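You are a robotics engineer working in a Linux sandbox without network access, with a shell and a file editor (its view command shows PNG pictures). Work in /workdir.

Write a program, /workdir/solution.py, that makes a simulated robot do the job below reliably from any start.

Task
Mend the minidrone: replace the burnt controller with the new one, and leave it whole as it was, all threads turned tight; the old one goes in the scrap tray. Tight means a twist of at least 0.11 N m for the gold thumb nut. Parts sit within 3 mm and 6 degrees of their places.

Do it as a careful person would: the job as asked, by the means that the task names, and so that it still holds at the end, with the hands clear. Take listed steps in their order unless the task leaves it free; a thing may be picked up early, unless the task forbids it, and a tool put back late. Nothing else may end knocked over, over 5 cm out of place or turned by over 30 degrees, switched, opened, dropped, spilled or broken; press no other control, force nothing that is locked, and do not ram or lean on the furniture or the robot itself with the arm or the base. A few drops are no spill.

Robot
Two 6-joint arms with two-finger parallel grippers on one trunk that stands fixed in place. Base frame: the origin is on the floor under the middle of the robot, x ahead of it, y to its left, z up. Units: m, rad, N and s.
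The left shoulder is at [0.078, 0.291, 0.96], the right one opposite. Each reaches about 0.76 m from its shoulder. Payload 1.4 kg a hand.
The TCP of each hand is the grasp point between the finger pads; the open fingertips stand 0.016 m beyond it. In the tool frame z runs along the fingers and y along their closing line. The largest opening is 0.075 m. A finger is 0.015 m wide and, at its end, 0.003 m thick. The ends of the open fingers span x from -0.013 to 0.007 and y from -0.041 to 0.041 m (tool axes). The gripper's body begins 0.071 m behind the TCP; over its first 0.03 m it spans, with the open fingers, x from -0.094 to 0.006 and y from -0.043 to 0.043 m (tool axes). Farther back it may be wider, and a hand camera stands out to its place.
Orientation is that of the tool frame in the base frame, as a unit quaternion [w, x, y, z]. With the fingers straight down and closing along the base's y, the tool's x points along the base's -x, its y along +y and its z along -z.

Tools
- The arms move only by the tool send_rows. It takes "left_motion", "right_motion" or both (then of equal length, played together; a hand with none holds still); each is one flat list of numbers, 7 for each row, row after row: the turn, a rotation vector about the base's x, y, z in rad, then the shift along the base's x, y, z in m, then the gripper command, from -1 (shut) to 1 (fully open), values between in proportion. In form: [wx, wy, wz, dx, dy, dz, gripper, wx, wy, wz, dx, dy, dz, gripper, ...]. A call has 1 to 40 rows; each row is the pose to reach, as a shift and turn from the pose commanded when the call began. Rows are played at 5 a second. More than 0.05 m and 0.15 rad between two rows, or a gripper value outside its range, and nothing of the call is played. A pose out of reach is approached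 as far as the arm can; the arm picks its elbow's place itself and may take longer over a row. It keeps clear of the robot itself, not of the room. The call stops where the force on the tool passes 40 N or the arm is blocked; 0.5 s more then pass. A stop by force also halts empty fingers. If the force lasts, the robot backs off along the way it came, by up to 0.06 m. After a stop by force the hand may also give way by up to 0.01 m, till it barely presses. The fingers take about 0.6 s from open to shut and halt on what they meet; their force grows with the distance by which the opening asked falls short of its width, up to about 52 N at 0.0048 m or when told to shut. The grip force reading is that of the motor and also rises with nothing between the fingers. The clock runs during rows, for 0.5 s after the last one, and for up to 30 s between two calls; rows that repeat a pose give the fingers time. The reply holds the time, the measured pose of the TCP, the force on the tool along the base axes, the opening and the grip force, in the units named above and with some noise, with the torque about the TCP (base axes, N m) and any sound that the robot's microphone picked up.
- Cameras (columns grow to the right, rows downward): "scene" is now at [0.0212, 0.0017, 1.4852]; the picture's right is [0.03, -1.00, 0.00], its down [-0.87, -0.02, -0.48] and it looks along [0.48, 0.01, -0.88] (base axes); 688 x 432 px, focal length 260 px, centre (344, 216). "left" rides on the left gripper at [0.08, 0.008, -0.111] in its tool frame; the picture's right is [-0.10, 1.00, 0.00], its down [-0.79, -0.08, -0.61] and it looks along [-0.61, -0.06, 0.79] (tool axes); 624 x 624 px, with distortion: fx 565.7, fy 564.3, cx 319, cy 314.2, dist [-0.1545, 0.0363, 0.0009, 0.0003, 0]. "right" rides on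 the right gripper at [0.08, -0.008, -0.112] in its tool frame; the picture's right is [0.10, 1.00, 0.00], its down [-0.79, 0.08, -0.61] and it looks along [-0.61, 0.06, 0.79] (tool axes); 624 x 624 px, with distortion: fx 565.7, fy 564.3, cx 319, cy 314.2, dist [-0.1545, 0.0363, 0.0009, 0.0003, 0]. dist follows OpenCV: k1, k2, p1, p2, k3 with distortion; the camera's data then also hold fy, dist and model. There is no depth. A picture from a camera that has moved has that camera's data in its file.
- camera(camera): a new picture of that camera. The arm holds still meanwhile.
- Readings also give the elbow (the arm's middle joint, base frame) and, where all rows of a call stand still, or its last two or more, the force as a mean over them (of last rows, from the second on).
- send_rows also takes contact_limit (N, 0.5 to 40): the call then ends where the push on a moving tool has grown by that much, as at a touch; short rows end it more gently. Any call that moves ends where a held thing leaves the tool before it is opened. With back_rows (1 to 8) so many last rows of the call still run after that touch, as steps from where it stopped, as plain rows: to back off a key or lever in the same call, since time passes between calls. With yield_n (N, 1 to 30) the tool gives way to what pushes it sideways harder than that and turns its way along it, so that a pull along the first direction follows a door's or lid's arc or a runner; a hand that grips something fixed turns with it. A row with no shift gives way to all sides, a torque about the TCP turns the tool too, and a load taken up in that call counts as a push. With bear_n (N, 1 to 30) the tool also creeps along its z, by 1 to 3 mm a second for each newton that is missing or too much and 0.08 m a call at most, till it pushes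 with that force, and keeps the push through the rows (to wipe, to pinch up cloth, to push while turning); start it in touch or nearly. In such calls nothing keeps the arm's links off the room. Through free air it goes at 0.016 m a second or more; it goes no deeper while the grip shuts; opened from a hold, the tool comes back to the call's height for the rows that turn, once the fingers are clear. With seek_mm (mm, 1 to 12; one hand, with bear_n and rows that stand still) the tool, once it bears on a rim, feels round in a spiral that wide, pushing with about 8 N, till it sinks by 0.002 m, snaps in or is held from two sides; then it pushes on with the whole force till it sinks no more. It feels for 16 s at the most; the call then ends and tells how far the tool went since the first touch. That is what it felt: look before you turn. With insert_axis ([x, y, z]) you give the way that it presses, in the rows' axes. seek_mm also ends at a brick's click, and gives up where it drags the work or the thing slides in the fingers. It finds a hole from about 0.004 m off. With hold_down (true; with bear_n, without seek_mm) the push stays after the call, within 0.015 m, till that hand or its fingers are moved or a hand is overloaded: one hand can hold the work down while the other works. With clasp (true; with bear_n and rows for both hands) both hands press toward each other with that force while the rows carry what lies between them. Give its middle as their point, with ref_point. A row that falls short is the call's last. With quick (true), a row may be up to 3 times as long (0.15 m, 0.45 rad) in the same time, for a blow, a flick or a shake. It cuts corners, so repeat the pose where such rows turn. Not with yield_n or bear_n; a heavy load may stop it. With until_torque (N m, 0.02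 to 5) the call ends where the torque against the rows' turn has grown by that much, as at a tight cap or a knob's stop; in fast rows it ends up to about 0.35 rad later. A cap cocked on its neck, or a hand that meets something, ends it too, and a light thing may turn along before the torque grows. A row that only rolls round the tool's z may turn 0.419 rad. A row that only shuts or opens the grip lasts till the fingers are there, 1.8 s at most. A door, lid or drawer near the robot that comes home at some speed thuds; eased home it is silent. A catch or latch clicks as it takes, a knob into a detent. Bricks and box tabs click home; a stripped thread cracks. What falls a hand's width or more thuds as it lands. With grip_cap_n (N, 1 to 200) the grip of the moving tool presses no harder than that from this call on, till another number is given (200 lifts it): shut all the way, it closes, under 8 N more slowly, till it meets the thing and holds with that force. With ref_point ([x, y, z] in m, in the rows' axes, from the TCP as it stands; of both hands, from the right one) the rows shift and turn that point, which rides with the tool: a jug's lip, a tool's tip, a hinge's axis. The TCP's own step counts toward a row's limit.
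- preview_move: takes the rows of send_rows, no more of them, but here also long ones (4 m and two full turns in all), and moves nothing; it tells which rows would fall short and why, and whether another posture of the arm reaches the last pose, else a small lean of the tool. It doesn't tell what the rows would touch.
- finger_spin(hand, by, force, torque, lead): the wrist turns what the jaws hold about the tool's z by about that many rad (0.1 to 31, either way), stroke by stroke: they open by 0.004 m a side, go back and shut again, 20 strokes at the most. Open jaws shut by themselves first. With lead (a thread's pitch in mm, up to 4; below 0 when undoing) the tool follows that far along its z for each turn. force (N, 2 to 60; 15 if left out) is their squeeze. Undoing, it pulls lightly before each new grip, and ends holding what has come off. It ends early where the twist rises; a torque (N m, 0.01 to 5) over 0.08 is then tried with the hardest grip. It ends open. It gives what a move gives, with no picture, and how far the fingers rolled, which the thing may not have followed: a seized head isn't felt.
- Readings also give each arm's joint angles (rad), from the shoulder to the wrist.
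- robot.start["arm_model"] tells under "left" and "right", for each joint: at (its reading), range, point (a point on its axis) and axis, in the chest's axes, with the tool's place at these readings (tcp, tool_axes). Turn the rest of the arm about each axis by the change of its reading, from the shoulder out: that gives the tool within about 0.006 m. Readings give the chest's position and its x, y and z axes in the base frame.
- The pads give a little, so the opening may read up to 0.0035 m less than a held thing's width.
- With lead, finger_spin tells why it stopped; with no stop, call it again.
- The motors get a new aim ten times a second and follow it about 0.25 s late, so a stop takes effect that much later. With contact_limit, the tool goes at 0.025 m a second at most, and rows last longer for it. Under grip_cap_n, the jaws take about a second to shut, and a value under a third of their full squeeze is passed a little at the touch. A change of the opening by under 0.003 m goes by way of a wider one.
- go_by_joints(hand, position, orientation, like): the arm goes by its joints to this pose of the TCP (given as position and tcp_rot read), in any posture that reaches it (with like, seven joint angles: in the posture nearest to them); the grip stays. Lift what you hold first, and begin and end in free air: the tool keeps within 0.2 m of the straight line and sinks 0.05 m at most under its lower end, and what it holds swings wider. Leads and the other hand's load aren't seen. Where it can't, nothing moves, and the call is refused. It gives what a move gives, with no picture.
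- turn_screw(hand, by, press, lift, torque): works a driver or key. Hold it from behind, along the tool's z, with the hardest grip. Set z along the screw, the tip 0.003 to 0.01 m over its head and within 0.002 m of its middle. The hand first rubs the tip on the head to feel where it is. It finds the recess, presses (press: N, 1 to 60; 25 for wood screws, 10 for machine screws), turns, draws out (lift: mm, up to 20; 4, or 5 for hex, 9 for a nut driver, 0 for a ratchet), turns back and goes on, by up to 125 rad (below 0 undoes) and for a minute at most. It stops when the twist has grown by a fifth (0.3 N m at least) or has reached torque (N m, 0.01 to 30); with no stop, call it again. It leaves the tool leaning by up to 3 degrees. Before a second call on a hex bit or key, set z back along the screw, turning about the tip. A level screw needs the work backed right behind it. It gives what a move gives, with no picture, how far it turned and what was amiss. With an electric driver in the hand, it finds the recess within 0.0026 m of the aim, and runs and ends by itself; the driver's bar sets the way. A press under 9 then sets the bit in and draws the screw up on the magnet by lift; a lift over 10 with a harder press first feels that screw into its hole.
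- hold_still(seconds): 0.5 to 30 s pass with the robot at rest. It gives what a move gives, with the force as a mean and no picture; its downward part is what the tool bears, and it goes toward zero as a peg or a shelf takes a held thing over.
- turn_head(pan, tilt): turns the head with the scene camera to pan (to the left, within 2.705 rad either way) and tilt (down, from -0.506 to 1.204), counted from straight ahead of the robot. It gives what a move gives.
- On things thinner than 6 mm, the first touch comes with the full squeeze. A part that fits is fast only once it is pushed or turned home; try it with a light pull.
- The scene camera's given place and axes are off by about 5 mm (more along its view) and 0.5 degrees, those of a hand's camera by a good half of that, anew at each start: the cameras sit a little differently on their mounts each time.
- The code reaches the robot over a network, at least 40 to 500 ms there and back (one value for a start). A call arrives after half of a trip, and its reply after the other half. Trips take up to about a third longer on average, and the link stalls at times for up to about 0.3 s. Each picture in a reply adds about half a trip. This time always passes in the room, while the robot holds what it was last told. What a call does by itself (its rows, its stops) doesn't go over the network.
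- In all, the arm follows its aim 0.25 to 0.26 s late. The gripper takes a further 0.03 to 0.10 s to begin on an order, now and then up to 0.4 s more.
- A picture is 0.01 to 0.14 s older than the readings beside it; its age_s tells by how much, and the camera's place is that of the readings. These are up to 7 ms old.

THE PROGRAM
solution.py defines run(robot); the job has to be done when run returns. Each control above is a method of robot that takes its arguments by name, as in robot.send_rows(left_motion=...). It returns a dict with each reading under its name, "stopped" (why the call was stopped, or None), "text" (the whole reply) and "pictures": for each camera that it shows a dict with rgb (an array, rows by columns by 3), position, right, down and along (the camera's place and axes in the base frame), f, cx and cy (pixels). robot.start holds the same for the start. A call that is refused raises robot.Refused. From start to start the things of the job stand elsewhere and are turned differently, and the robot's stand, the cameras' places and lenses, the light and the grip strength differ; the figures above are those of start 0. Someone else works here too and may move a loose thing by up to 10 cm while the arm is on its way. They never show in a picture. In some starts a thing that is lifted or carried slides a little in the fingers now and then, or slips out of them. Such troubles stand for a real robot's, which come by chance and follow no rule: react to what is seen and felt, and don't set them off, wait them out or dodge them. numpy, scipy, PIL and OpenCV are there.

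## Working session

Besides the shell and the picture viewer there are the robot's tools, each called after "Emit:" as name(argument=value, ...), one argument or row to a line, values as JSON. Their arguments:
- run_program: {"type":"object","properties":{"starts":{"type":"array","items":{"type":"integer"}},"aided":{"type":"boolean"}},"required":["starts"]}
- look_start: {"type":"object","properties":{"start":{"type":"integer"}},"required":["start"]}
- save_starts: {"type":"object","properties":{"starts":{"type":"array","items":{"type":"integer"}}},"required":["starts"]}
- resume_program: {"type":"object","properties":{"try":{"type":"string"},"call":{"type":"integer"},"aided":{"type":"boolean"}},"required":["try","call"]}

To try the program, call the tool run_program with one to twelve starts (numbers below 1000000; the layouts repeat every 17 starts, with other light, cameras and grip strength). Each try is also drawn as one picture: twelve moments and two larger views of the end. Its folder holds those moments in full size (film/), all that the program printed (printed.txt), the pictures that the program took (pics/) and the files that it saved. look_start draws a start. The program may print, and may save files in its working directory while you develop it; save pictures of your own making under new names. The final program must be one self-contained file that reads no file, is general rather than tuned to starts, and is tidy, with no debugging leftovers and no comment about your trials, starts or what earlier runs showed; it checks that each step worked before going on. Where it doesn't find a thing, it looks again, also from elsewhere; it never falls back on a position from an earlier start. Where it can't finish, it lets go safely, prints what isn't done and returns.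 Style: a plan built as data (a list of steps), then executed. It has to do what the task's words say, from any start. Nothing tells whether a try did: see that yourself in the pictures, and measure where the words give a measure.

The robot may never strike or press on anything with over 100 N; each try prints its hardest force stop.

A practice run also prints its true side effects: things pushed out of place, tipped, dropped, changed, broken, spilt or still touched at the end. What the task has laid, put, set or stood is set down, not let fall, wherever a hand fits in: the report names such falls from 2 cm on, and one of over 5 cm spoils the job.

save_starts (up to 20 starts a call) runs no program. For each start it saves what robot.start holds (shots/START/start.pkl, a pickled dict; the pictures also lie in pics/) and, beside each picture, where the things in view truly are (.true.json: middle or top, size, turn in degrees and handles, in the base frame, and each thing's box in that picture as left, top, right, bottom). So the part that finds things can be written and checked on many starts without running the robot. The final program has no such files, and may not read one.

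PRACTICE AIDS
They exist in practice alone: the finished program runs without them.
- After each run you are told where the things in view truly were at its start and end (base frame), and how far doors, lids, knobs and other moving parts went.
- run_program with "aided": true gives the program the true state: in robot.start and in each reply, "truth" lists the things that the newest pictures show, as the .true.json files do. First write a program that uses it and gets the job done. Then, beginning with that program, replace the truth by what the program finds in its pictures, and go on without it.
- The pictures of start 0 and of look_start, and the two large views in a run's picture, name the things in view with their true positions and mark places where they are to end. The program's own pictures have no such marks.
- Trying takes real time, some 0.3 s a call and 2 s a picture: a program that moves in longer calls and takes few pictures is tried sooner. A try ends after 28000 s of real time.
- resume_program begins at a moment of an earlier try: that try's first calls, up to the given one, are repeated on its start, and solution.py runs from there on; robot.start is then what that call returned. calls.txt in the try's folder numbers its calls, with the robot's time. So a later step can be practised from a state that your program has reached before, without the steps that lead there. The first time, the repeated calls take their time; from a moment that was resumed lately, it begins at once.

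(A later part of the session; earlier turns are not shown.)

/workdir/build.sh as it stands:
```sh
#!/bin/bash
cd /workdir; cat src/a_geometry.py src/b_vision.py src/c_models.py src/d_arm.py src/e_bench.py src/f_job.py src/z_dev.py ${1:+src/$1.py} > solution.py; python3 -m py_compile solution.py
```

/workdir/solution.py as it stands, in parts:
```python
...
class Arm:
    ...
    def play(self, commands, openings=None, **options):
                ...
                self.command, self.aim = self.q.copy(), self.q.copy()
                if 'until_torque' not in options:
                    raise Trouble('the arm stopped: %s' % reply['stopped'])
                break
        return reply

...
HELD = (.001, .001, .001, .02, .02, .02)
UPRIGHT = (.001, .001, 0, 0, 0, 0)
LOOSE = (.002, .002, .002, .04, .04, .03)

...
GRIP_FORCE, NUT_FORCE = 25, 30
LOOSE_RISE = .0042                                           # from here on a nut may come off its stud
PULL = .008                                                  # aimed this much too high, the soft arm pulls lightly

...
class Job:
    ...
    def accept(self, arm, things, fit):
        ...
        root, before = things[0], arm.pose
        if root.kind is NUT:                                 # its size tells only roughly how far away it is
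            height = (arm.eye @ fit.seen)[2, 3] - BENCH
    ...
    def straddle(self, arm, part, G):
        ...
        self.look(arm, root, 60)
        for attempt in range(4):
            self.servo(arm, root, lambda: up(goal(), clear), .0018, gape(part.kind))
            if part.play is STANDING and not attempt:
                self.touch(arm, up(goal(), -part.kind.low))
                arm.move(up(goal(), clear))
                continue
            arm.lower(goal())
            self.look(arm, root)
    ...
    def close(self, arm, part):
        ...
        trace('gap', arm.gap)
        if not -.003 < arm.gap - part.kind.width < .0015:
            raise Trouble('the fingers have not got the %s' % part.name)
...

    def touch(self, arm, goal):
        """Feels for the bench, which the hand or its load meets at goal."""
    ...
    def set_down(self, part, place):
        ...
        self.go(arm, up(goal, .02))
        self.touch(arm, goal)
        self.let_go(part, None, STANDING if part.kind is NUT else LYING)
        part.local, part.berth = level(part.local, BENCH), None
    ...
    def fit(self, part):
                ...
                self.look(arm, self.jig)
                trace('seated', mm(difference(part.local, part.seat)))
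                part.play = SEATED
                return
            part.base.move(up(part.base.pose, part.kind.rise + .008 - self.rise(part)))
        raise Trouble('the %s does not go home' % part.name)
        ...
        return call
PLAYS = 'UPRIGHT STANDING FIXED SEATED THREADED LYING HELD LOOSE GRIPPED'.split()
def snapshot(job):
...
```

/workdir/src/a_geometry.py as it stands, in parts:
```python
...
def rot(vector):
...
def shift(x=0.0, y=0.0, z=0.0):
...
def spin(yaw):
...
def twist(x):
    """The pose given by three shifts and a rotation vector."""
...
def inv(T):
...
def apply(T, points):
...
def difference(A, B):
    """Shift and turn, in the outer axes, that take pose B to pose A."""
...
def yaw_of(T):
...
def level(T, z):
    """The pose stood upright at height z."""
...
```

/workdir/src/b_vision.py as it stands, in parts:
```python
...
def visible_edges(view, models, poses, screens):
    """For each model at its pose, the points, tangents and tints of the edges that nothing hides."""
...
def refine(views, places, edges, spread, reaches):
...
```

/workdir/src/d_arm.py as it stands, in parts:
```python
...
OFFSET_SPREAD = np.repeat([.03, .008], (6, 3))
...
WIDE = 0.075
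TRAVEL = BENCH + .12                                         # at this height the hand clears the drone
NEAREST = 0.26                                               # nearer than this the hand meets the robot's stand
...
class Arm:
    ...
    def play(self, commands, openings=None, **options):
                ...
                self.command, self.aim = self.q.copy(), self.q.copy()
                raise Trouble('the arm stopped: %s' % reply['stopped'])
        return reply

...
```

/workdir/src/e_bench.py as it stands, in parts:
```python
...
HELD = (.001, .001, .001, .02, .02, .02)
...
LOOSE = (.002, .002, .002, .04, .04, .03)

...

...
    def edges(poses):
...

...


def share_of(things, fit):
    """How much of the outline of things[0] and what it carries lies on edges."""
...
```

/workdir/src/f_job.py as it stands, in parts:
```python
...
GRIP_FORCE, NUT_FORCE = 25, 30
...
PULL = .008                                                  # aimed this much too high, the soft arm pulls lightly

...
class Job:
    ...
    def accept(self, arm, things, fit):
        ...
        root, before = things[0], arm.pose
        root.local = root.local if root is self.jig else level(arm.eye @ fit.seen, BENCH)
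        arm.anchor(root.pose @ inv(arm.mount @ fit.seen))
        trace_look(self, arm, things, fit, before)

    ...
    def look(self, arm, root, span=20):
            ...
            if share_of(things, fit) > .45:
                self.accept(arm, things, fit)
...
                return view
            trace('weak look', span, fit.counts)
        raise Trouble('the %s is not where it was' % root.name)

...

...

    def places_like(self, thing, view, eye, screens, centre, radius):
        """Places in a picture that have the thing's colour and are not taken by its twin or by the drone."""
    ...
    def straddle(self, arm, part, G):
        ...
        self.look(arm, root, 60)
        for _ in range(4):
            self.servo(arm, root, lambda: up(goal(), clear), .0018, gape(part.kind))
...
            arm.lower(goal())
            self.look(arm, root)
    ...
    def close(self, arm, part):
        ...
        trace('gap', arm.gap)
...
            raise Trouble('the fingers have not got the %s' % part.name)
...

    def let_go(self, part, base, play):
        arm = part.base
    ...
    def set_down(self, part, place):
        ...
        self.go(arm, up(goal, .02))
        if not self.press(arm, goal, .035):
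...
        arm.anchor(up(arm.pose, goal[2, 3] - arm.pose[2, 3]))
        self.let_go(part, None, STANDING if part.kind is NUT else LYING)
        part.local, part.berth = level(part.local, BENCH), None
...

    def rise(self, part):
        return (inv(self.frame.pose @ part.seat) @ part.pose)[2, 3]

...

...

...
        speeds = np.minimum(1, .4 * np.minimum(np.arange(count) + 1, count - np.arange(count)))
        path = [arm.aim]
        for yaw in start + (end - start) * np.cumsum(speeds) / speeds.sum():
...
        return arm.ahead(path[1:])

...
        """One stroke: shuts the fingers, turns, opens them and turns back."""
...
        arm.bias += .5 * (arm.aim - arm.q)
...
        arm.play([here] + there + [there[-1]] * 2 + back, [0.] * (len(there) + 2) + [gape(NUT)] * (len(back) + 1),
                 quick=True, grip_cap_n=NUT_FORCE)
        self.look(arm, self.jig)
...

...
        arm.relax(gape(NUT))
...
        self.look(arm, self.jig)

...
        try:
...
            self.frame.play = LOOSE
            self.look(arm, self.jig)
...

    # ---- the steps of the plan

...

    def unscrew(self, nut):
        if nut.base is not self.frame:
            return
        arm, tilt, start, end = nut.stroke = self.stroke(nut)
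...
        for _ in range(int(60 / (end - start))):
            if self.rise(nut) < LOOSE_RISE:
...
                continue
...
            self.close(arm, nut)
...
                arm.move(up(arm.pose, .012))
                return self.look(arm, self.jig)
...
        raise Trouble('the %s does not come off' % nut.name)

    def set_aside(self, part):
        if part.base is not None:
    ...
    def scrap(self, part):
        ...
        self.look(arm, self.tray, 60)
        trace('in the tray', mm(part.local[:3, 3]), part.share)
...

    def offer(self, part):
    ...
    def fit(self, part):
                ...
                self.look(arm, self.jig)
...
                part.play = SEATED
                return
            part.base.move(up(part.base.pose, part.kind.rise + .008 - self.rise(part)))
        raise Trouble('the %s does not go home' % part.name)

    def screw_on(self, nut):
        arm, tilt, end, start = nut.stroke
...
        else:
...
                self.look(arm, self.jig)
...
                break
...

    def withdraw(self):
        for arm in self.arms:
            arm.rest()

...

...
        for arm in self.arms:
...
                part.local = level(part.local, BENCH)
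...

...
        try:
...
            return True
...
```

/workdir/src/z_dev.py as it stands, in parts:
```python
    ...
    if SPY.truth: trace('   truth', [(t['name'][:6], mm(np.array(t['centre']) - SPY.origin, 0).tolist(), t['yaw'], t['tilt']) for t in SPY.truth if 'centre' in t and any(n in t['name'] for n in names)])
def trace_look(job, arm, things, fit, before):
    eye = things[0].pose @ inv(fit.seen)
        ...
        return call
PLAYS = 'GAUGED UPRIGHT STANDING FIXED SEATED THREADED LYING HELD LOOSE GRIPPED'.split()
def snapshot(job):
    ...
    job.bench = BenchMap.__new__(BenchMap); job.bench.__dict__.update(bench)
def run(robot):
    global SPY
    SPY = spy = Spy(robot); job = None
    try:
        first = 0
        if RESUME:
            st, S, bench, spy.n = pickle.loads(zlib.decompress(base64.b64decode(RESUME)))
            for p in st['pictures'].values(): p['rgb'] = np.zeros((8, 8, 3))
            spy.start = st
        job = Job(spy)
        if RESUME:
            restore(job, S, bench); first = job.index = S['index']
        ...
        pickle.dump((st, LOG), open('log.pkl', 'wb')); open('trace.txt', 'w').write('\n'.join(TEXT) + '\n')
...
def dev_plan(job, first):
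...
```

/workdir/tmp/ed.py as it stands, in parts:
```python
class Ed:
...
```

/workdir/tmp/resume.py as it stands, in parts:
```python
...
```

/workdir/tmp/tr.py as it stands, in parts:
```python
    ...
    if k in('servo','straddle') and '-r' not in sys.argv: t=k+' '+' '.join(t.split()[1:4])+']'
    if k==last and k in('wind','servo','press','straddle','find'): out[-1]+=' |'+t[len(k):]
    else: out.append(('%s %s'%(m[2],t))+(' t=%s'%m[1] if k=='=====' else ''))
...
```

```bash
cd /workdir && python3 - <<'E'
exec(open('tmp/ed.py').read())
e=Ed('e_bench')
e.rep("UPRIGHT = (.001, .001, 0, 0, 0, 0)\n","UPRIGHT = (.001, .001, .001, 0, 0, 0)\nGAUGED = (.001, .001, 0, 0, 0, 0)\n")
e.rep("def share_of(",'''def refit(view, arm, part):
    """Looks for a part that has slid in the fingers. Gives its pose in the tool frame and its share of edges."""
    def edges(poses):
        return visible_edges(view, [part.kind.model], poses, screens)

    screens, fits = arm.screens(), []
    for pitch in (0, -.15, .15, -.3, .3):
        C = inv(arm.mount) @ shift(z=.012) @ pose(rot([0, pitch, 0])) @ shift(z=-.012) @ part.local
        C = slide(view, [C], edges([C]), 48) @ C
        x, counts = refine([view], lambda x: [C @ twist(x)], edges, LOOSE, (10, 6, 4, 3, 2, 2))
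        fits.append((arm.mount @ C @ twist(x), counts[0, 0] / max(counts[0, 1], 30)))
    return max(fits, key=lambda fit: fit[1])


def share_of(''')
e.save()
e=Ed('d_arm')
e.rep("""                if 'until_torque' not in options:
                    raise Trouble('the arm stopped: %s' % reply['stopped'])
                break
""","""                raise Trouble('the arm stopped: %s' % reply['stopped'])
""")
e.rep("WIDE = 0.075\n","WRIST_STIFFNESS = 8.5                                        # N m for each radian that the last joint trails\nWIDE = 0.075\n")
e.save()
e=Ed('f_job')
e.rep("""LOOSE_RISE = .0042                                           # from here on a nut may come off its stud
""","""TIGHT = .2                                                   # N m
LEAD = .00075 / (2 * np.pi)                                  # how far a nut rises for each radian
LOOSE_RISE, THREAD_RISE = .0042, .0048                       # between these heights a nut comes off its thread
""")
e.between("        if root.kind is NUT:   ","        trace_look(","""        root.local = root.local if root is self.jig else level(arm.eye @ fit.seen, BENCH)
        arm.anchor(root.pose @ inv(arm.mount @ fit.seen))
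""")
e.rep("""                self.accept(arm, things, fit)
                return view
""","""                self.accept(arm, things, fit)
                self.check_hold(arm, view)
                return view
""")
e.rep("    def places_like(",'''    def check_hold(self, arm, view):
        """Follows a held part that has slid in the fingers."""
        part = self.held(arm)
        if part and not self.grips(arm, part):
            raise Trouble('the %s has slipped out' % part.name)
        if part and part.share < .5:
            local, share = refit(view, arm, part)
            trace('refit', part.name, part.share, share, mm(difference(local, part.local)))
            if share > part.share + .2:
                part.local = local

    def grips(self, arm, part):
        return -.003 < arm.gap - part.kind.width < .0015

    def places_like(''')
e.rep("""            if part.play is STANDING and not attempt:
                self.touch(arm, up(goal(), -part.kind.low))
                arm.move(up(goal(), clear))
                continue
""","""            if part.share < .3:
                raise Trouble('the %s is not where it was' % part.name)
""").rep("for attempt in range(4):\n            self.servo","for _ in range(4):\n            self.servo")
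e.rep("if not -.003 < arm.gap - part.kind.width < .0015:","if not self.grips(arm, part):")
e.between("    def touch(","    def let_go(","")
e.rep("""        self.touch(arm, goal)
""","""        if not self.press(arm, goal, .035):
            raise Trouble('the bench is not felt under the %s' % part.name)
        arm.anchor(up(arm.pose, goal[2, 3] - arm.pose[2, 3]))
""")
e.between("    def sweep(","    # ---- the steps of the plan",'''    def rise(self, part):
        return (inv(self.frame.pose @ part.seat) @ part.pose)[2, 3]

    # ---- turning nuts

    def axis(self, nut):
        """The upright pose at a nut, turned as the frame is."""
        return shift(*nut.pose[:3, 3]) @ spin(yaw_of(self.frame.pose))

    def sweep(self, arm, P, G, start, end):
        """Commands that turn the hand from P @ spin(start) @ G to P @ spin(end) @ G."""
        count = int(abs(end - start) / .38) + 3
        speeds = np.minimum(1, .4 * np.minimum(np.arange(count) + 1, count - np.arange(count)))
        path = [arm.aim]
        for yaw in start + (end - start) * np.cumsum(speeds) / speeds.sum():
            path.append(arm.angles(P @ spin(yaw) @ G, path[-1]))
        return arm.ahead(path[1:])

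    def wind(self, arm, nut, G, start, end):
        """One stroke: shuts the fingers, turns, opens them and turns back."""
        P, here = self.axis(nut), arm.command
        arm.bias += .5 * (arm.aim - arm.q)
        there, back = self.sweep(arm, P, G, start, end), self.sweep(arm, P, G, end, start)
        arm.play([here] + there + [there[-1]] * 2 + back, [0.] * (len(there) + 2) + [gape(NUT)] * (len(back) + 1),
                 quick=True, grip_cap_n=NUT_FORCE)
        self.look(arm, self.jig)
        trace('wind', mm(self.rise(nut), 2), mm(difference(arm.pose, nut.pose @ spin(start) @ G)[:3]))

    def turn_back(self, arm, nut, G, start, end):
        arm.relax(gape(NUT))
        arm.play(self.sweep(arm, self.axis(nut), G, start, end), quick=True)
        self.look(arm, self.jig)

    def comes_off(self, arm, nut, commands):
        """Plays commands that end in a light pull at a gripped nut. Tells whether that lifts it off its stud."""
        rise, free = self.rise(nut), False
        try:
            arm.play(commands, quick=True)
            self.frame.play = LOOSE
            self.look(arm, self.jig)
            free = self.rise(nut) > rise + .003
            trace('pulled', mm(rise), mm(self.rise(nut)), mm(self.frame.local[:3, 3]))
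        finally:
            self.frame.play = SEATED
            if not free:
                self.frame.local = self.frame.seat
                nut.base, nut.local, nut.play = self.frame, up(nut.seat, THREAD_RISE), THREADED
        return free

    def catch_thread(self, nut):
        """Sets a nut on its stud and gives it a short turn, until it holds against a light pull."""
        arm, tilt, _, start = nut.stroke
        self.fetch(nut, lambda: [self.frame.pose @ nut.seat @ spin(start - yaw) for yaw in self.yaws(nut)], [arm], [tilt])
        nut.local, end = nut.local @ spin(heading_of(inv(nut.local)) - start), start - .8
        for _ in range(6):
            excess = self.offer(nut) - NUT.rise
            P, G = self.axis(nut), spin(-start) @ inv(nut.local)
            turn = self.sweep(arm, up(P, -.005), G, start, end)
            if not self.comes_off(arm, nut, turn + arm.ahead(arm.line(up(P, PULL) @ spin(end) @ G, .004))):
                arm.move(P @ spin(end) @ G)
                return self.turn_back(arm, nut, grasp(NUT, 0, tilt), end, start)
            if abs(excess) < .003:                           # it stood on the stud's tip, which gauges its depth
                ray = apply(nut.pose, [0, 0, NUT.height]) - arm.eye[:3, 3]
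                nut.local, nut.play = inv(arm.pose) @ shift(*-ray * excess / ray[2]) @ nut.pose, GAUGED
        raise Trouble('the %s does not catch its thread' % nut.name)

    def tighten(self, arm, nut, G, start, end, force):
        """Turns a nut in short steps. Tells whether the wrist has come to trail as it does at a tight one."""
        P, idle = self.axis(nut), None
        for yaw in np.arange(start - .25, end, -.25):
            arm.move(P @ spin(yaw) @ G, .03)
            trail = arm.command[5] - arm.q[5]
            if idle is None:
                idle = trail
                arm.play([arm.command] * 3, 0., grip_cap_n=force)
            trace('twist', round(abs(trail - idle) * WRIST_STIFFNESS, 2))
            if abs(trail - idle) * WRIST_STIFFNESS > TIGHT:
                arm.relax(gape(NUT))
                return True
        self.turn_back(arm, nut, G, yaw, start)
        return False

''')
e.between("    def unscrew(","    def set_aside(",'''    def unscrew(self, nut):
        if nut.base is not self.frame:
            return
        arm, tilt, start, end = nut.stroke = self.stroke(nut)
        G = grasp(NUT, 0, tilt)
        self.straddle(arm, nut, spin(start) @ G)
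        for _ in range(int(60 / (end - start))):
            if self.rise(nut) < LOOSE_RISE:
                self.wind(arm, nut, G, start, end)
                continue
            P = self.axis(nut)
            self.close(arm, nut)
            lift = arm.ahead(arm.line(up(P, PULL) @ spin(start) @ G, .004))
            if self.comes_off(arm, nut, lift + self.sweep(arm, up(P, PULL), G, start, end)):
                arm.move(up(arm.pose, .012))
                return self.look(arm, self.jig)
            arm.move(P @ spin(end) @ G)
            self.turn_back(arm, nut, G, end, start)
        raise Trouble('the %s does not come off' % nut.name)

''')
e.rep("""                trace('seated', mm(difference(part.local, part.seat)))
                part.play = SEATED
                return
""","""                miss = difference(part.local, part.seat)
                trace('seated', mm(miss), part.share)
                if part.share < .3 or np.linalg.norm(miss[:3]) > .002 or np.linalg.norm(miss[3:]) > .06:
                    raise Trouble('the %s does not sit right' % part.name)
                part.play = SEATED
                return
""")
e.rep("""        trace('in the tray', mm(part.local[:3, 3]), part.share)
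""","""        trace('in the tray', mm(part.local[:3, 3]), part.share)
        if part.share < .3 or (np.abs(part.local[:3, 3]) > (.045, .03, .02)).any():
            raise Trouble('the %s is not seen to lie in the tray' % part.name)
""")
e.between("    def screw_on(","PLAN = ",'''    def screw_on(self, nut):
        arm, tilt, end, start = nut.stroke
        G = grasp(NUT, 0, tilt)
        if nut.base is self.frame:
            self.straddle(arm, nut, spin(start) @ G)
        else:
            self.catch_thread(nut)
        for _ in range(int(50 / (start - end))):
            if self.rise(nut) > LEAD * (start - end) + .0003:
                self.wind(arm, nut, G, start, end)
        for force in NUT_FORCE + np.linspace(0, 15, int(10 / (start - end)) + 3):
            if self.tighten(arm, nut, G, start, end, force):
                self.look(arm, self.jig)
                trace('tight', mm(self.rise(nut), 2), nut.share); trace_truth(self, 'nut')
                if nut.share > .3 and self.rise(nut) < .001:
                    return arm.move(up(arm.pose, .03), .008)
                break
        raise Trouble('the %s is not down and tight' % nut.name)

    def withdraw(self):
        for arm in self.arms:
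            arm.rest()

    # ---- carrying out the plan

    def recover(self):
        """After a mishap: notes what has been lost, frees the empty hands and lifts them clear."""
        for arm in self.arms:
            part = self.held(arm)
            if part and not self.grips(arm, part):
                part.hand_to(None, STANDING if part.kind is NUT else LYING)
                part.local = level(part.local, BENCH)
            if arm.pose[2, 3] < TRAVEL:
                arm.relax(None if self.held(arm) else min(WIDE, max(arm.opening, arm.gap + .012)))
                arm.move(raised(arm.pose), .01)

    def attempt(self, action, *things):
        try:
            action(*things)
            return True
        except (Trouble, self.robot.Refused) as trouble:
            print('Trouble: %s.' % trouble)
            trace_trouble(self, trouble)
            return False

    def carry_out(self, plan):
        """Takes the steps in turn, each again after a mishap. Gives those that are not done."""
        for index, (action, *names) in enumerate(plan):
            trace_step(self, action, *names)
            for _ in range(5):
                if self.attempt(getattr(self, action), *(self.named[name] for name in names)):
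                    break
                self.attempt(self.recover)
            else:
                return plan[index:]
        return []

    def give_up(self):
        for part in filter(None, map(self.held, self.arms)):
            self.attempt(self.put_aside, part)
        self.attempt(self.recover)
        self.attempt(self.withdraw)


''')
e.s+='''

def run(robot):
    job = Job(robot)
    undone = job.carry_out(PLAN)
    if undone:
        job.give_up()
        print('Not done: %s.' % '; '.join(' '.join(step).replace('_', ' ') for step in undone))
    else:
        print('The minidrone is mended.')
'''
e.save()
e=Ed('z_dev')
e.rep("'UPRIGHT STANDING","'GAUGED UPRIGHT STANDING")
e.between("def dev_plan(",None,'''def trace_step(job, *step):
    job.step = step; job.index = PLAN.index(step)
    trace('=====', *step); note('step', n=SPY.n, state=snapshot(job))
TROUBLES = [0]; MOST_TROUBLES = 6
def trace_trouble(job, trouble):
    trace('TROUBLE', trouble, " < ".join("%s:%d" % (f.name, f.lineno) for f in traceback.extract_tb(trouble.__traceback__)[:0:-1])); trace_truth(job, *[n.split()[-1] for n in job.step[1:]])
    note('step', n=SPY.n, state=snapshot(job)); TROUBLES[0] += 1
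    if TROUBLES[0] > MOST_TROUBLES: raise Stop()
def dev_plan(job, first):
    undone = job.carry_out(PLAN[first:])
    if undone: job.give_up()
    trace('UNDONE' if undone else 'MENDED', undone[:1]); print(TEXT[-1])
''')
e.save()
E
./build.sh; python3 tmp/resume.py 021_start1 247
```

```text
(no output)
```

Emit:
resume_program(
  try="021_start1",
  call=247,
  aided=true,
)

```text
start 1: the program ran to its end; ended at 916 s after 180 calls; force stops 0; side effects: none; picture: runs/027_start1/film.png
truly, at the start (base frame, m): new controller middle [0.407, -0.203, 0.784], turned -63.0 degrees; purple flight board middle [0.384, -0.04, 0.82], turned -90.0 degrees; canopy plate middle [0.384, -0.04, 0.842], turned -90.0 degrees; gold thumb nut middle [0.384, 0.002, 0.844], turned -90.0 degrees; gold thumb nut middle [0.384, -0.082, 0.844], turned -90.0 degrees; burnt controller middle [0.384, -0.036, 0.811], turned -90.0 degrees; scrap tray top [0.371, 0.132, 0.784], turned 90.0 degrees; scrap tray middle [0.371, 0.132, 0.794], turned -90.0 degrees; minidrone frame middle [0.384, -0.04, 0.815], turned -90.0 degrees; orange left-turning propeller middle [0.576, -0.2, 0.783], turned -171.0 degrees; orange right-turning propeller middle [0.561, -0.342, 0.783], turned -134.0 degrees
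truly, at the end (base frame, m): new controller middle [0.384, -0.036, 0.811], turned -90.0 degrees; purple flight board middle [0.384, -0.04, 0.82], turned -90.0 degrees; canopy plate middle [0.384, -0.04, 0.842], turned -90.0 degrees; gold thumb nut middle [0.384, 0.002, 0.844], turned 21.0 degrees; gold thumb nut middle [0.384, -0.082, 0.844], turned -33.0 degrees; burnt controller middle [0.369, 0.134, 0.788], turned 0.0 degrees; scrap tray top [0.371, 0.132, 0.784], turned 90.0 degrees; scrap tray middle [0.371, 0.132, 0.794], turned -90.0 degrees; orange right-turning propeller middle [0.561, -0.342, 0.783], turned -134.0 degrees; spare battery connector middle [0.613, -0.453, 0.784], turned 131.0 degrees; battery lead middle [0.626, -0.511, 0.79]; purple battery plug middle [0.639, -0.451, 0.784], turned 96.0 degrees; battery lead middle [0.634, -0.511, 0.79]; minidrone frame middle [0.384, -0.04, 0.815], turned -90.0 degrees; orange left-turning propeller middle [0.576, -0.2, 0.783], turned -171.0 degrees; purple standoff middle [0.655, -0.454, 0.783], turned 90.0 degrees
truly, parts that move: transmitter model wheel turns from 0 (shut) to 360 (open) degrees: -0 at the start, -0 to -0 on the way, -0 at the end; arm switch turns from -16 (shut) to 16 (open) degrees: -16 at the start, -16 to -16 on the way, -16 at the end; beeper switch turns from -16 (shut) to 16 (open) degrees: -16 at the start, -16 to -16 on the way, -16 at the end
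916.0 n=427 MENDED []
```

```bash
cd /workdir && sed -i "s/k in('wind','servo','press','straddle','find')/k in('wind','servo','press','straddle','find','twist')/" tmp/tr.py && python3 tmp/tr.py $(ls runs | tail -1) | cut -c1-260
```

```text
247 ===== screw_on first nut t=0.0
249 find first nut False 0.93 0.06
249 route first nut right [-0. -42. 54.] 1.63 0.71
253 servo [-0.2 -1.5 0.2]
257 straddle [2.7 -0. 2.]
260 servo [0.9 2.8 4.] | [-0.4 -1.6 -0.8]
266 straddle [2.1 0.2 0.9]
267 gap 0.019
272 servo [1.3 0.5 -1.1] | [-0.3 0.7 -0.5] | [0.2 -0.8 -0.8] | [0. 0.2 0.7]
279 press 4.7 3.6 | -0.3 2.8 | -5.3 2.5
283 offered [-0.3 0.2 4.1]
285 pulled 4.1 4.9 [-0.2 0.7 0.5]
291 wind 3.97 | 3.5 | 3.09 | 2.77 | 2.35 | 1.85 | 1.32 | 1.0 | 0.45
309 twist 0.0 | 0.03 | 0.04 | 0.02 | 0.01 | 0.04 | 0.06 | 0.01 | 0.05 | 0.04 | 0.03 | 0.01 | 0.01 | 0.0 | 0.0 | 0.01 | 0.02 | 0.05 | 0.03 | 0.03 | 0.02 | 0.05 | 0.08 | 0.07 | 0.08 | 0.15 | 0.2 | 0.35
342 tight 0.06 0.98
342 truth [('gold t', [100.0, 114.0, 9.0], -46.0, 0), ('gold t', [0.0, -42.0, 64.0], -33.0, 0)]
343 ===== screw_on second nut t=732.4
346 find second nut False 0.96 0.07
346 route second nut left [0. 42. 54.] 1.07 -0.84
350 servo [0.3 2.6 -2.2] | [0.1 0.1 0.1]
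356 straddle [1.3 -0.3 -0.2]
357 gap 0.019
362 servo [1.5 -1.7 0.2] | [0.2 -0.1 0.4]
365 press 4.4 4.3 | -0.6 4.0 | -5.6 3.8
369 offered [-0.1 -0.1 5.]
371 pulled 5.0 4.6 [0.4 0.3 0.4]
377 wind 4.3 | 3.82 | 3.31 | 2.9 | 2.53 | 2.05 | 1.62 | 1.13 | 0.69
395 twist 0.0 | 0.04 | 0.03 | 0.02 | 0.04 | 0.03 | 0.03 | 0.03 | 0.02 | 0.03 | 0.01 | 0.03 | 0.01 | 0.03 | 0.0 | 0.04 | 0.02 | 0.06 | 0.02 | 0.01 | 0.03 | 0.08 | 0.1 | 0.2 | 0.31
425 tight 0.18 0.758
425 truth [('gold t', [0.0, 42.0, 64.0], 21.0, 0), ('gold t', [0.0, -42.0, 64.0], -33.0, 0)]
426 ===== withdraw t=910.9
427 MENDED []
```

View /workdir/runs/027_start1/film.png

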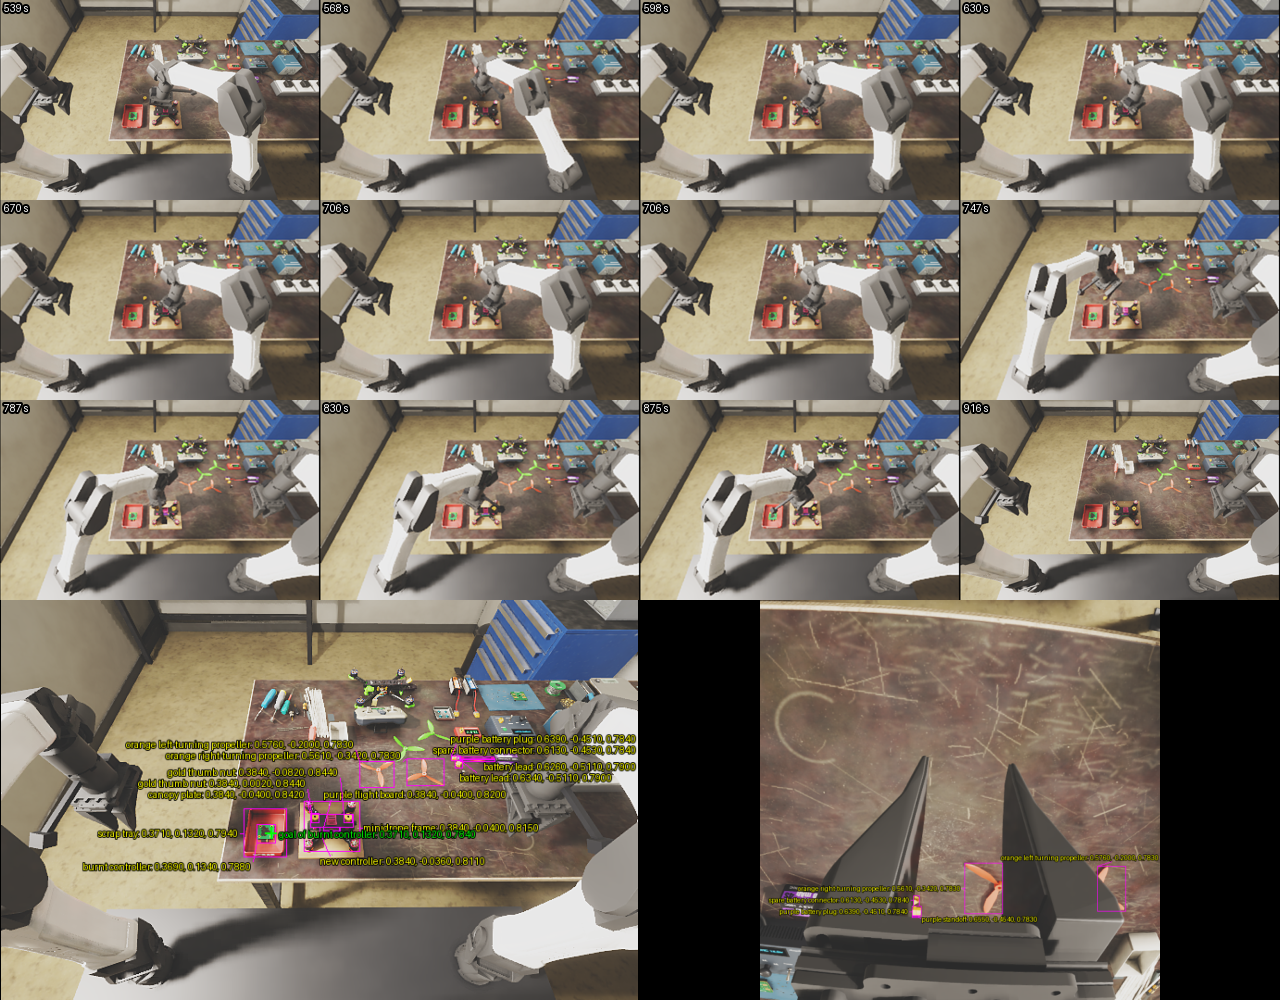

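```bash
cd /workdir && python3 - <<'E'
exec(open('tmp/ed.py').read())
e=Ed('f_job')
e.between("        P, idle = self.axis(nut), None","        self.turn_back(arm, nut, G, yaw, start)",'''        def turn_to(yaw):
            arm.move(P @ spin(yaw) @ G, .03)
            return arm.command[5] - arm.q[5]

        P, yaw, torque = self.axis(nut), start - .25, 0
        idle = turn_to(yaw)
        arm.play([arm.command] * 3, 0., grip_cap_n=force)
        while yaw > end + .25:
            yaw -= .25 if torque < TIGHT / 2 else .12
            torque = abs(turn_to(yaw) - idle) * WRIST_STIFFNESS
            trace('twist', round(torque, 2))
            if torque > TIGHT:
                arm.relax(gape(NUT))
                return True
''').save()
E
./build.sh
```

```text
(no output)
```

Emit:
run_program(
  starts=[0,2,4,5,6,7,8,12],
  aided=true,
)

```text
start 0: the program ran to its end; ended at 1111 s after 537 calls; force stops 0; side effects: none; picture: runs/028_start0/film.png
truly, at the start (base frame, m): new controller middle [0.442, -0.155, 0.784], turned -41.0 degrees; purple flight board middle [0.484, 0.06, 0.82], turned -90.0 degrees; canopy plate middle [0.484, 0.06, 0.842], turned -90.0 degrees; gold thumb nut middle [0.484, 0.102, 0.844], turned -90.0 degrees; gold thumb nut middle [0.484, 0.018, 0.844], turned -90.0 degrees; burnt controller middle [0.484, 0.064, 0.811], turned -90.0 degrees; scrap tray top [0.471, 0.232, 0.784], turned 90.0 degrees; scrap tray middle [0.471, 0.232, 0.794], turned -90.0 degrees; minidrone frame middle [0.484, 0.06, 0.815], turned -90.0 degrees
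truly, at the end (base frame, m): new controller middle [0.484, 0.063, 0.811], turned -90.0 degrees; purple flight board middle [0.484, 0.06, 0.82], turned -90.0 degrees; canopy plate middle [0.59, 0.228, 0.804], turned 0.0 degrees; gold thumb nut middle [0.378, 0.172, 0.789], turned -113.0 degrees; gold thumb nut middle [0.38, 0.027, 0.789], turned -117.0 degrees; burnt controller middle [0.467, 0.235, 0.788], turned 0.0 degrees; scrap tray top [0.471, 0.232, 0.784], turned 90.0 degrees; scrap tray middle [0.471, 0.232, 0.794], turned -90.0 degrees; minidrone frame middle [0.484, 0.06, 0.815], turned -90.0 degrees; capacitor middle [0.671, -0.351, 0.79], turned -170.0 degrees
truly, parts that move: beeper switch turns from -16 (shut) to 16 (open) degrees: -16 at the start, -16 to -16 on the way, -16 at the end; transmitter model wheel turns from 0 (shut) to 360 (open) degrees: -0 at the start, -0 to -0 on the way, -0 at the end
Trouble: the canopy is not where it was.
Trouble: the canopy is not to be seen.
Trouble: the canopy is not to be seen.
Trouble: the canopy is not to be seen.
Trouble: the canopy is not to be seen.
Trouble: the canopy is not to be seen.
1110.5 n=537 UNDONE [('fit', 'canopy')]

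start 2: the program ran to its end; ended at 564 s after 269 calls; force stops 0; side effects: mend fc is still touched; picture: runs/028_start2/film.png
truly, at the start (base frame, m): new controller middle [0.35, -0.294, 0.784], turned -52.0 degrees; purple flight board middle [0.434, -0.04, 0.82], turned -90.0 degrees; canopy plate middle [0.434, -0.04, 0.842], turned -90.0 degrees; gold thumb nut middle [0.434, 0.002, 0.844], turned -90.0 degrees; gold thumb nut middle [0.434, -0.082, 0.844], turned -90.0 degrees; burnt controller middle [0.434, -0.036, 0.811], turned -90.0 degrees; scrap tray top [0.421, 0.132, 0.784], turned 90.0 degrees; minidrone frame middle [0.434, -0.04, 0.815], turned -90.0 degrees; scrap tray middle [0.421, 0.132, 0.794], turned -90.0 degrees; orange left-turning propeller middle [0.626, -0.2, 0.783], turned -171.0 degrees
truly, at the end (base frame, m): new controller middle [0.434, -0.037, 0.811], turned -90.0 degrees; purple flight board middle [0.544, -0.199, 0.792], turned -180.0 degrees; canopy plate middle [0.483, -0.201, 0.79], turned -90.0 degrees; gold thumb nut middle [0.531, 0.093, 0.789], turned -49.0 degrees; gold thumb nut middle [0.33, -0.146, 0.789], turned -132.0 degrees; burnt controller middle [0.424, 0.131, 0.788], turned 0.0 degrees; scrap tray top [0.421, 0.132, 0.784], turned 90.0 degrees; orange left-turning propeller middle [0.626, -0.2, 0.783], turned -171.0 degrees; orange right-turning propeller middle [0.611, -0.342, 0.783], turned -134.0 degrees; minidrone frame middle [0.434, -0.04, 0.815], turned -90.0 degrees; green left-turning propeller middle [0.715, -0.291, 0.783], turned 152.0 degrees; white parts tray middle [0.776, -0.076, 0.797], turned 92.0 degrees; purple battery plug middle [0.689, -0.451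, 0.784], turned 96.0 degrees; purple standoff middle [0.705, -0.454, 0.783], turned 90.0 degrees; drone transmitter middle [0.844, -0.22, 0.799], turned 93.0 degrees; red screwdriver middle [0.751, 0.014, 0.792], turned 175.0 degrees
truly, parts that move: arm switch turns from -16 (shut) to 16 (open) degrees: -16 at the start, -16 to -16 on the way, -16 at the end; transmitter model wheel turns from 0 (shut) to 360 (open) degrees: -0 at the start, -0 to -0 on the way, -0 at the end; beeper switch turns from -16 (shut) to 16 (open) degrees: -16 at the start, -16 to -16 on the way, -16 at the end
Trouble: a pose is out of reach.
Trouble: a pose is out of reach.
Trouble: a pose is out of reach.
Trouble: a pose is out of reach.
Trouble: a pose is out of reach.
Trouble: a pose is out of reach.
Trouble: a pose is out of reach.

start 4: the program ran to its end; ended at 763 s after 335 calls; force stops 0; side effects: none; picture: runs/028_start4/film.png
truly, at the start (base frame, m): new controller middle [0.502, -0.144, 0.784], turned -99.0 degrees; purple flight board middle [0.534, 0.11, 0.82], turned -90.0 degrees; canopy plate middle [0.534, 0.11, 0.842], turned -90.0 degrees; gold thumb nut middle [0.534, 0.152, 0.844], turned -90.0 degrees; gold thumb nut middle [0.534, 0.068, 0.844], turned -90.0 degrees; burnt controller middle [0.534, 0.114, 0.811], turned -90.0 degrees; minidrone frame middle [0.534, 0.11, 0.815], turned -90.0 degrees; scrap tray middle [0.521, 0.282, 0.794], turned -90.0 degrees; orange right-turning propeller middle [0.711, -0.192, 0.783], turned -134.0 degrees; spare battery connector middle [0.763, -0.303, 0.784], turned 131.0 degrees; battery lead middle [0.776, -0.361, 0.79]; battery lead middle [0.783, -0.361, 0.79]; purple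 battery plug middle [0.789, -0.301, 0.784], turned 96.0 degrees; purple flight battery middle [0.77, -0.445, 0.795], turned -92.0 degrees; orange left-turning propeller middle [0.726, -0.05, 0.783], turned -171.0 degrees
truly, at the end (base frame, m): new controller middle [0.502, -0.144, 0.784], turned -99.0 degrees; purple flight board middle [0.447, -0.075, 0.784], turned -45.0 degrees; canopy plate middle [0.429, 0.254, 0.79], turned -90.0 degrees; gold thumb nut middle [0.427, 0.12, 0.789], turned -44.0 degrees; gold thumb nut middle [0.452, -0.017, 0.789], turned -71.0 degrees; burnt controller middle [0.525, 0.283, 0.788], turned 0.0 degrees; scrap tray top [0.522, 0.282, 0.784], turned 90.0 degrees; scrap tray middle [0.522, 0.282, 0.794], turned -90.0 degrees; minidrone frame middle [0.535, 0.11, 0.815], turned -90.0 degrees
truly, parts that move: beeper switch turns from -16 (shut) to 16 (open) degrees: -16 at the start, -16 to -16 on the way, -16 at the end
Trouble: the fingers do not get round the canopy.
Trouble: no arm can move the new controller.
Trouble: no arm can move the new controller.
Trouble: no arm can move the new controller.
Trouble: no arm can move the new controller.
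Trouble: no arm can move the new controller.
763.1 n=335 UNDONE [('fit', 'new controller')]

start 5: the program ran to its end; ended at 1295 s after 688 calls; force stops 0; side effects: none; picture: runs/028_start5/film.png
truly, at the start (base frame, m): new controller middle [0.426, -0.171, 0.784], turned 45.0 degrees; purple flight board middle [0.434, 0.01, 0.82], turned -90.0 degrees; canopy plate middle [0.434, 0.01, 0.842], turned -90.0 degrees; gold thumb nut middle [0.434, 0.052, 0.844], turned -90.0 degrees; gold thumb nut middle [0.434, -0.032, 0.844], turned -90.0 degrees; burnt controller middle [0.434, 0.014, 0.811], turned -90.0 degrees; scrap tray top [0.421, 0.182, 0.784], turned 90.0 degrees; minidrone frame middle [0.434, 0.01, 0.815], turned -90.0 degrees; scrap tray middle [0.421, 0.182, 0.794], turned -90.0 degrees; capacitor middle [0.621, -0.401, 0.79], turned -170.0 degrees
truly, at the end (base frame, m): new controller middle [0.435, 0.014, 0.811], turned -90.0 degrees; purple flight board middle [0.435, 0.01, 0.82], turned -90.0 degrees; canopy plate middle [0.389, -0.12, 0.79], turned 0.0 degrees; gold thumb nut middle [0.327, 0.114, 0.789], turned -69.0 degrees; gold thumb nut middle [0.502, -0.105, 0.789], turned -116.0 degrees; burnt controller middle [0.422, 0.183, 0.788], turned 0.0 degrees; scrap tray top [0.421, 0.182, 0.784], turned 90.0 degrees; scrap tray middle [0.421, 0.182, 0.794], turned -90.0 degrees; capacitor middle [0.621, -0.401, 0.79], turned -170.0 degrees; orange right-turning propeller middle [0.611, -0.292, 0.783], turned -134.0 degrees; spare battery connector middle [0.663, -0.403, 0.784], turned 131.0 degrees; battery lead middle [0.676, -0.461, 0.79]; battery lead middle [0.683, -0.461, 0.79]; purple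 battery plug middle [0.689, -0.401, 0.784], turned 96.0 degrees; purple flight battery middle [0.67, -0.545, 0.795], turned -92.0 degrees
truly, parts that move: beeper switch turns from -16 (shut) to 16 (open) degrees: -16 at the start, -16 to -16 on the way, -16 at the end; transmitter model wheel turns from 0 (shut) to 360 (open) degrees: -0 at the start, -0 to -0 on the way, -0 at the end
Trouble: the canopy does not go home.
Trouble: the canopy does not go home.
Trouble: the canopy does not go home.
Trouble: the canopy does not go home.
Trouble: the canopy does not go home.
1294.6 n=688 UNDONE [('fit', 'canopy')]

start 6: the program ran to its end; ended at 559 s after 257 calls; force stops 0; side effects: none; picture: runs/028_start6/film.png
truly, at the start (base frame, m): new controller middle [0.542, -0.291, 0.784], turned -11.0 degrees; purple flight board middle [0.484, -0.09, 0.82], turned -90.0 degrees; canopy plate middle [0.484, -0.09, 0.842], turned -90.0 degrees; gold thumb nut middle [0.484, -0.048, 0.844], turned -90.0 degrees; gold thumb nut middle [0.484, -0.132, 0.844], turned -90.0 degrees; burnt controller middle [0.484, -0.086, 0.811], turned -90.0 degrees; scrap tray top [0.471, 0.082, 0.784], turned 90.0 degrees; scrap tray middle [0.471, 0.082, 0.794], turned -90.0 degrees; minidrone frame middle [0.484, -0.09, 0.815], turned -90.0 degrees
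truly, at the end (base frame, m): new controller middle [0.55, -0.275, 0.784], turned -90.0 degrees; purple flight board middle [0.396, -0.21, 0.784], turned -90.0 degrees; canopy plate middle [0.469, -0.249, 0.79], turned -90.0 degrees; gold thumb nut middle [0.484, 0.012, 0.789], turned -4.0 degrees; gold thumb nut middle [0.522, -0.211, 0.789], turned 51.0 degrees; burnt controller middle [0.478, 0.092, 0.788], turned -135.0 degrees; scrap tray top [0.471, 0.082, 0.784], turned 90.0 degrees; minidrone frame middle [0.484, -0.09, 0.815], turned -90.0 degrees; scrap tray middle [0.471, 0.082, 0.794], turned -90.0 degrees; orange right-turning propeller middle [0.661, -0.392, 0.783], turned -134.0 degrees
truly, parts that move: beeper switch turns from -16 (shut) to 16 (open) degrees: -16 at the start, -16 to -16 on the way, -16 at the end; arm switch turns from -16 (shut) to 16 (open) degrees: -16 at the start, -16 to -16 on the way, -16 at the end
Trouble: the flight board is not where it was.
Trouble: the new controller is not where it was.
Trouble: the new controller is not where it was.
Trouble: the new controller is not where it was.
Trouble: the new controller is not where it was.
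Trouble: the new controller is not where it was.
558.9 n=257 UNDONE [('fit', 'new controller')]

start 7: the program ran to its end; ended at 868 s after 413 calls; force stops 0; side effects: none; picture: runs/028_start7/film.png
truly, at the start (base frame, m): new controller middle [0.391, -0.143, 0.784], turned 51.0 degrees; purple flight board middle [0.384, 0.01, 0.82], turned -90.0 degrees; canopy plate middle [0.384, 0.01, 0.842], turned -90.0 degrees; gold thumb nut middle [0.384, 0.052, 0.844], turned -90.0 degrees; gold thumb nut middle [0.384, -0.032, 0.844], turned -90.0 degrees; burnt controller middle [0.384, 0.014, 0.811], turned -90.0 degrees; scrap tray top [0.371, 0.182, 0.784], turned 90.0 degrees; minidrone frame middle [0.384, 0.01, 0.815], turned -90.0 degrees; scrap tray middle [0.371, 0.182, 0.794], turned -90.0 degrees; orange left-turning propeller middle [0.576, -0.15, 0.783], turned -171.0 degrees; orange right-turning propeller middle [0.561, -0.292, 0.783], turned -134.0 degrees
truly, at the end (base frame, m): new controller middle [0.412, 0.013, 0.817], turned -115.0 degrees; purple flight board middle [0.409, 0.01, 0.826], turned -115.0 degrees; canopy plate middle [0.409, 0.009, 0.847], turned -115.0 degrees; gold thumb nut middle [0.493, 0.032, 0.79], turned -89.0 degrees; gold thumb nut middle [0.39, -0.029, 0.851], turned -21.0 degrees; burnt controller middle [0.366, 0.185, 0.788], turned 1.0 degrees; scrap tray top [0.371, 0.182, 0.784], turned 90.0 degrees; scrap tray middle [0.371, 0.182, 0.794], turned -90.0 degrees; capacitor middle [0.571, -0.401, 0.79], turned -170.0 degrees; orange right-turning propeller middle [0.561, -0.292, 0.783], turned -134.0 degrees; spare battery connector middle [0.613, -0.403, 0.784], turned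 131.0 degrees; battery lead middle [0.626, -0.461, 0.79]; battery lead middle [0.633, -0.461, 0.79]; purple battery plug middle [0.639, -0.401, 0.784], turned 96.0 degrees; purple flight battery middle [0.62, -0.545, 0.795], turned -92.0 degrees; purple standoff middle [0.655, -0.404, 0.783], turned 90.0 degrees
truly, parts that move: transmitter model wheel turns from 0 (shut) to 360 (open) degrees: -0 at the start, -0 to -0 on the way, -0 at the end; beeper switch turns from -16 (shut) to 16 (open) degrees: -16 at the start, -16 to -16 on the way, -16 at the end
Trouble: the canopy does not go home.
Trouble: the jig is not where it was.
Trouble: the jig is not where it was.
Trouble: the jig is not where it was.
Trouble: the jig is not where it was.
Trouble: the jig is not where it was.
868.2 n=413 UNDONE [('screw_on', 'first nut')]

start 8: the program ran to its end; ended at 690 s after 283 calls; force stops 0; side effects: none; picture: runs/028_start8/film.png
truly, at the start (base frame, m): new controller middle [0.363, -0.08, 0.784], turned 68.0 degrees; purple flight board middle [0.434, 0.11, 0.82], turned -90.0 degrees; canopy plate middle [0.434, 0.11, 0.842], turned -90.0 degrees; gold thumb nut middle [0.434, 0.152, 0.844], turned -90.0 degrees; gold thumb nut middle [0.434, 0.068, 0.844], turned -90.0 degrees; burnt controller middle [0.434, 0.114, 0.811], turned -90.0 degrees; scrap tray top [0.421, 0.282, 0.784], turned 90.0 degrees; capacitor middle [0.621, -0.301, 0.79], turned -170.0 degrees; scrap tray middle [0.421, 0.282, 0.794], turned -90.0 degrees; orange right-turning propeller middle [0.611, -0.192, 0.783], turned -134.0 degrees; minidrone frame middle [0.434, 0.11, 0.815], turned -90.0 degrees; spare battery connector middle [0.663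, -0.303, 0.784], turned 131.0 degrees; battery lead middle [0.676, -0.361, 0.79]; battery lead middle [0.683, -0.361, 0.79]; purple battery plug middle [0.689, -0.301, 0.784], turned 96.0 degrees; purple flight battery middle [0.67, -0.445, 0.795], turned -92.0 degrees
truly, at the end (base frame, m): new controller middle [0.363, -0.08, 0.784], turned 68.0 degrees; purple flight board middle [0.433, 0.111, 0.82], turned -90.0 degrees; canopy plate middle [0.559, 0.194, 0.79], turned -46.0 degrees; gold thumb nut middle [0.551, 0.119, 0.789], turned 46.0 degrees; gold thumb nut middle [0.332, -0.001, 0.789], turned -24.0 degrees; burnt controller middle [0.434, 0.115, 0.811], turned -90.0 degrees; scrap tray top [0.421, 0.282, 0.784], turned 90.0 degrees; minidrone frame middle [0.434, 0.111, 0.815], turned -90.0 degrees; scrap tray middle [0.421, 0.282, 0.794], turned -90.0 degrees; orange left-turning propeller middle [0.626, -0.05, 0.783], turned -171.0 degrees; white parts tray middle [0.776, 0.074, 0.797], turned 92.0 degrees; orange right-turning propeller middle [0.611, -0.192, 0.783], turned -134.0 degrees; green left-turning propeller middle [0.715, -0.142, 0.783], turned 152.0 degrees; capacitor middle [0.621, -0.301, 0.79], turned -170.0 degrees; beeper switch middle [0.818, -0.014, 0.854], turned to -16.0 degrees (shut -16.0, open 16.0); steel tweezers middle [0.822, 0.229, 0.782], turned 96.0 degrees
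truly, parts that move: beeper switch turns from -16 (shut) to 16 (open) degrees: -16 at the start, -16 to -16 on the way, -16 at the end
Trouble: the arm stopped: stopped in row 7 (left hand): the held thing left the tool; the commanded pose is now the measured one.
Trouble: the arm stopped: stopped in row 5 (left hand): the held thing left the tool; the commanded pose is now the measured one.
Trouble: the arm stopped: stopped in row 10 (left hand): the held thing left the tool; the commanded pose is now the measured one.
Trouble: the arm stopped: stopped in row 1 (left hand): the held thing left the tool; the commanded pose is now the measured one.
Trouble: the fingers have not got the flight board.
Trouble: the fingers have not got the flight board.
Trouble: the fingers have not got the flight board.

start 12: the program ran to its end; ended at 487 s after 243 calls; force stops 0; side effects: none; picture: runs/028_start12/film.png
truly, at the start (base frame, m): new controller middle [0.404, -0.184, 0.784], turned -82.0 degrees; purple flight board middle [0.384, 0.06, 0.82], turned -90.0 degrees; canopy plate middle [0.384, 0.06, 0.842], turned -90.0 degrees; gold thumb nut middle [0.384, 0.102, 0.844], turned -90.0 degrees; gold thumb nut middle [0.384, 0.018, 0.844], turned -90.0 degrees; burnt controller middle [0.384, 0.064, 0.811], turned -90.0 degrees; scrap tray top [0.371, 0.232, 0.784], turned 90.0 degrees; scrap tray middle [0.371, 0.232, 0.794], turned -90.0 degrees; minidrone frame middle [0.384, 0.06, 0.815], turned -90.0 degrees; orange left-turning propeller middle [0.576, -0.1, 0.783], turned -171.0 degrees; orange right-turning propeller middle [0.561, -0.242, 0.783], turned -134.0 degrees
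truly, at the end (base frame, m): new controller middle [0.385, 0.064, 0.811], turned -90.0 degrees; purple flight board middle [0.302, -0.066, 0.784], turned -90.0 degrees; canopy plate middle [0.511, 0.109, 0.79], turned -90.0 degrees; gold thumb nut middle [0.479, 0.202, 0.789], turned 1.0 degrees; gold thumb nut middle [0.494, 0.013, 0.789], turned -95.0 degrees; burnt controller middle [0.368, 0.231, 0.788], turned -1.0 degrees; scrap tray top [0.371, 0.232, 0.784], turned 90.0 degrees; scrap tray middle [0.371, 0.232, 0.794], turned -90.0 degrees; capacitor middle [0.571, -0.351, 0.79], turned -170.0 degrees; orange right-turning propeller middle [0.561, -0.242, 0.783], turned -134.0 degrees; spare battery connector middle [0.613, -0.353, 0.784], turned 131.0 degrees; battery lead middle [0.626, -0.411, 0.79]; purple flight battery middle [0.62, -0.495, 0.795], turned -92.0 degrees; minidrone frame middle [0.385, 0.06, 0.815], turned -90.0 degrees; battery lead middle [0.633, -0.411, 0.79]; purple battery plug middle [0.639, -0.351, 0.784], turned 96.0 degrees
truly, parts that move: beeper switch turns from -16 (shut) to 16 (open) degrees: -16 at the start, -16 to -16 on the way, -16 at the end
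Trouble: the flight board is not where it was.
Trouble: the flight board is not where it was.
Trouble: the flight board is not where it was.
Trouble: the flight board is not where it was.
Trouble: the flight board is not where it was.
486.8 n=243 UNDONE [('fit', 'flight board')]
```

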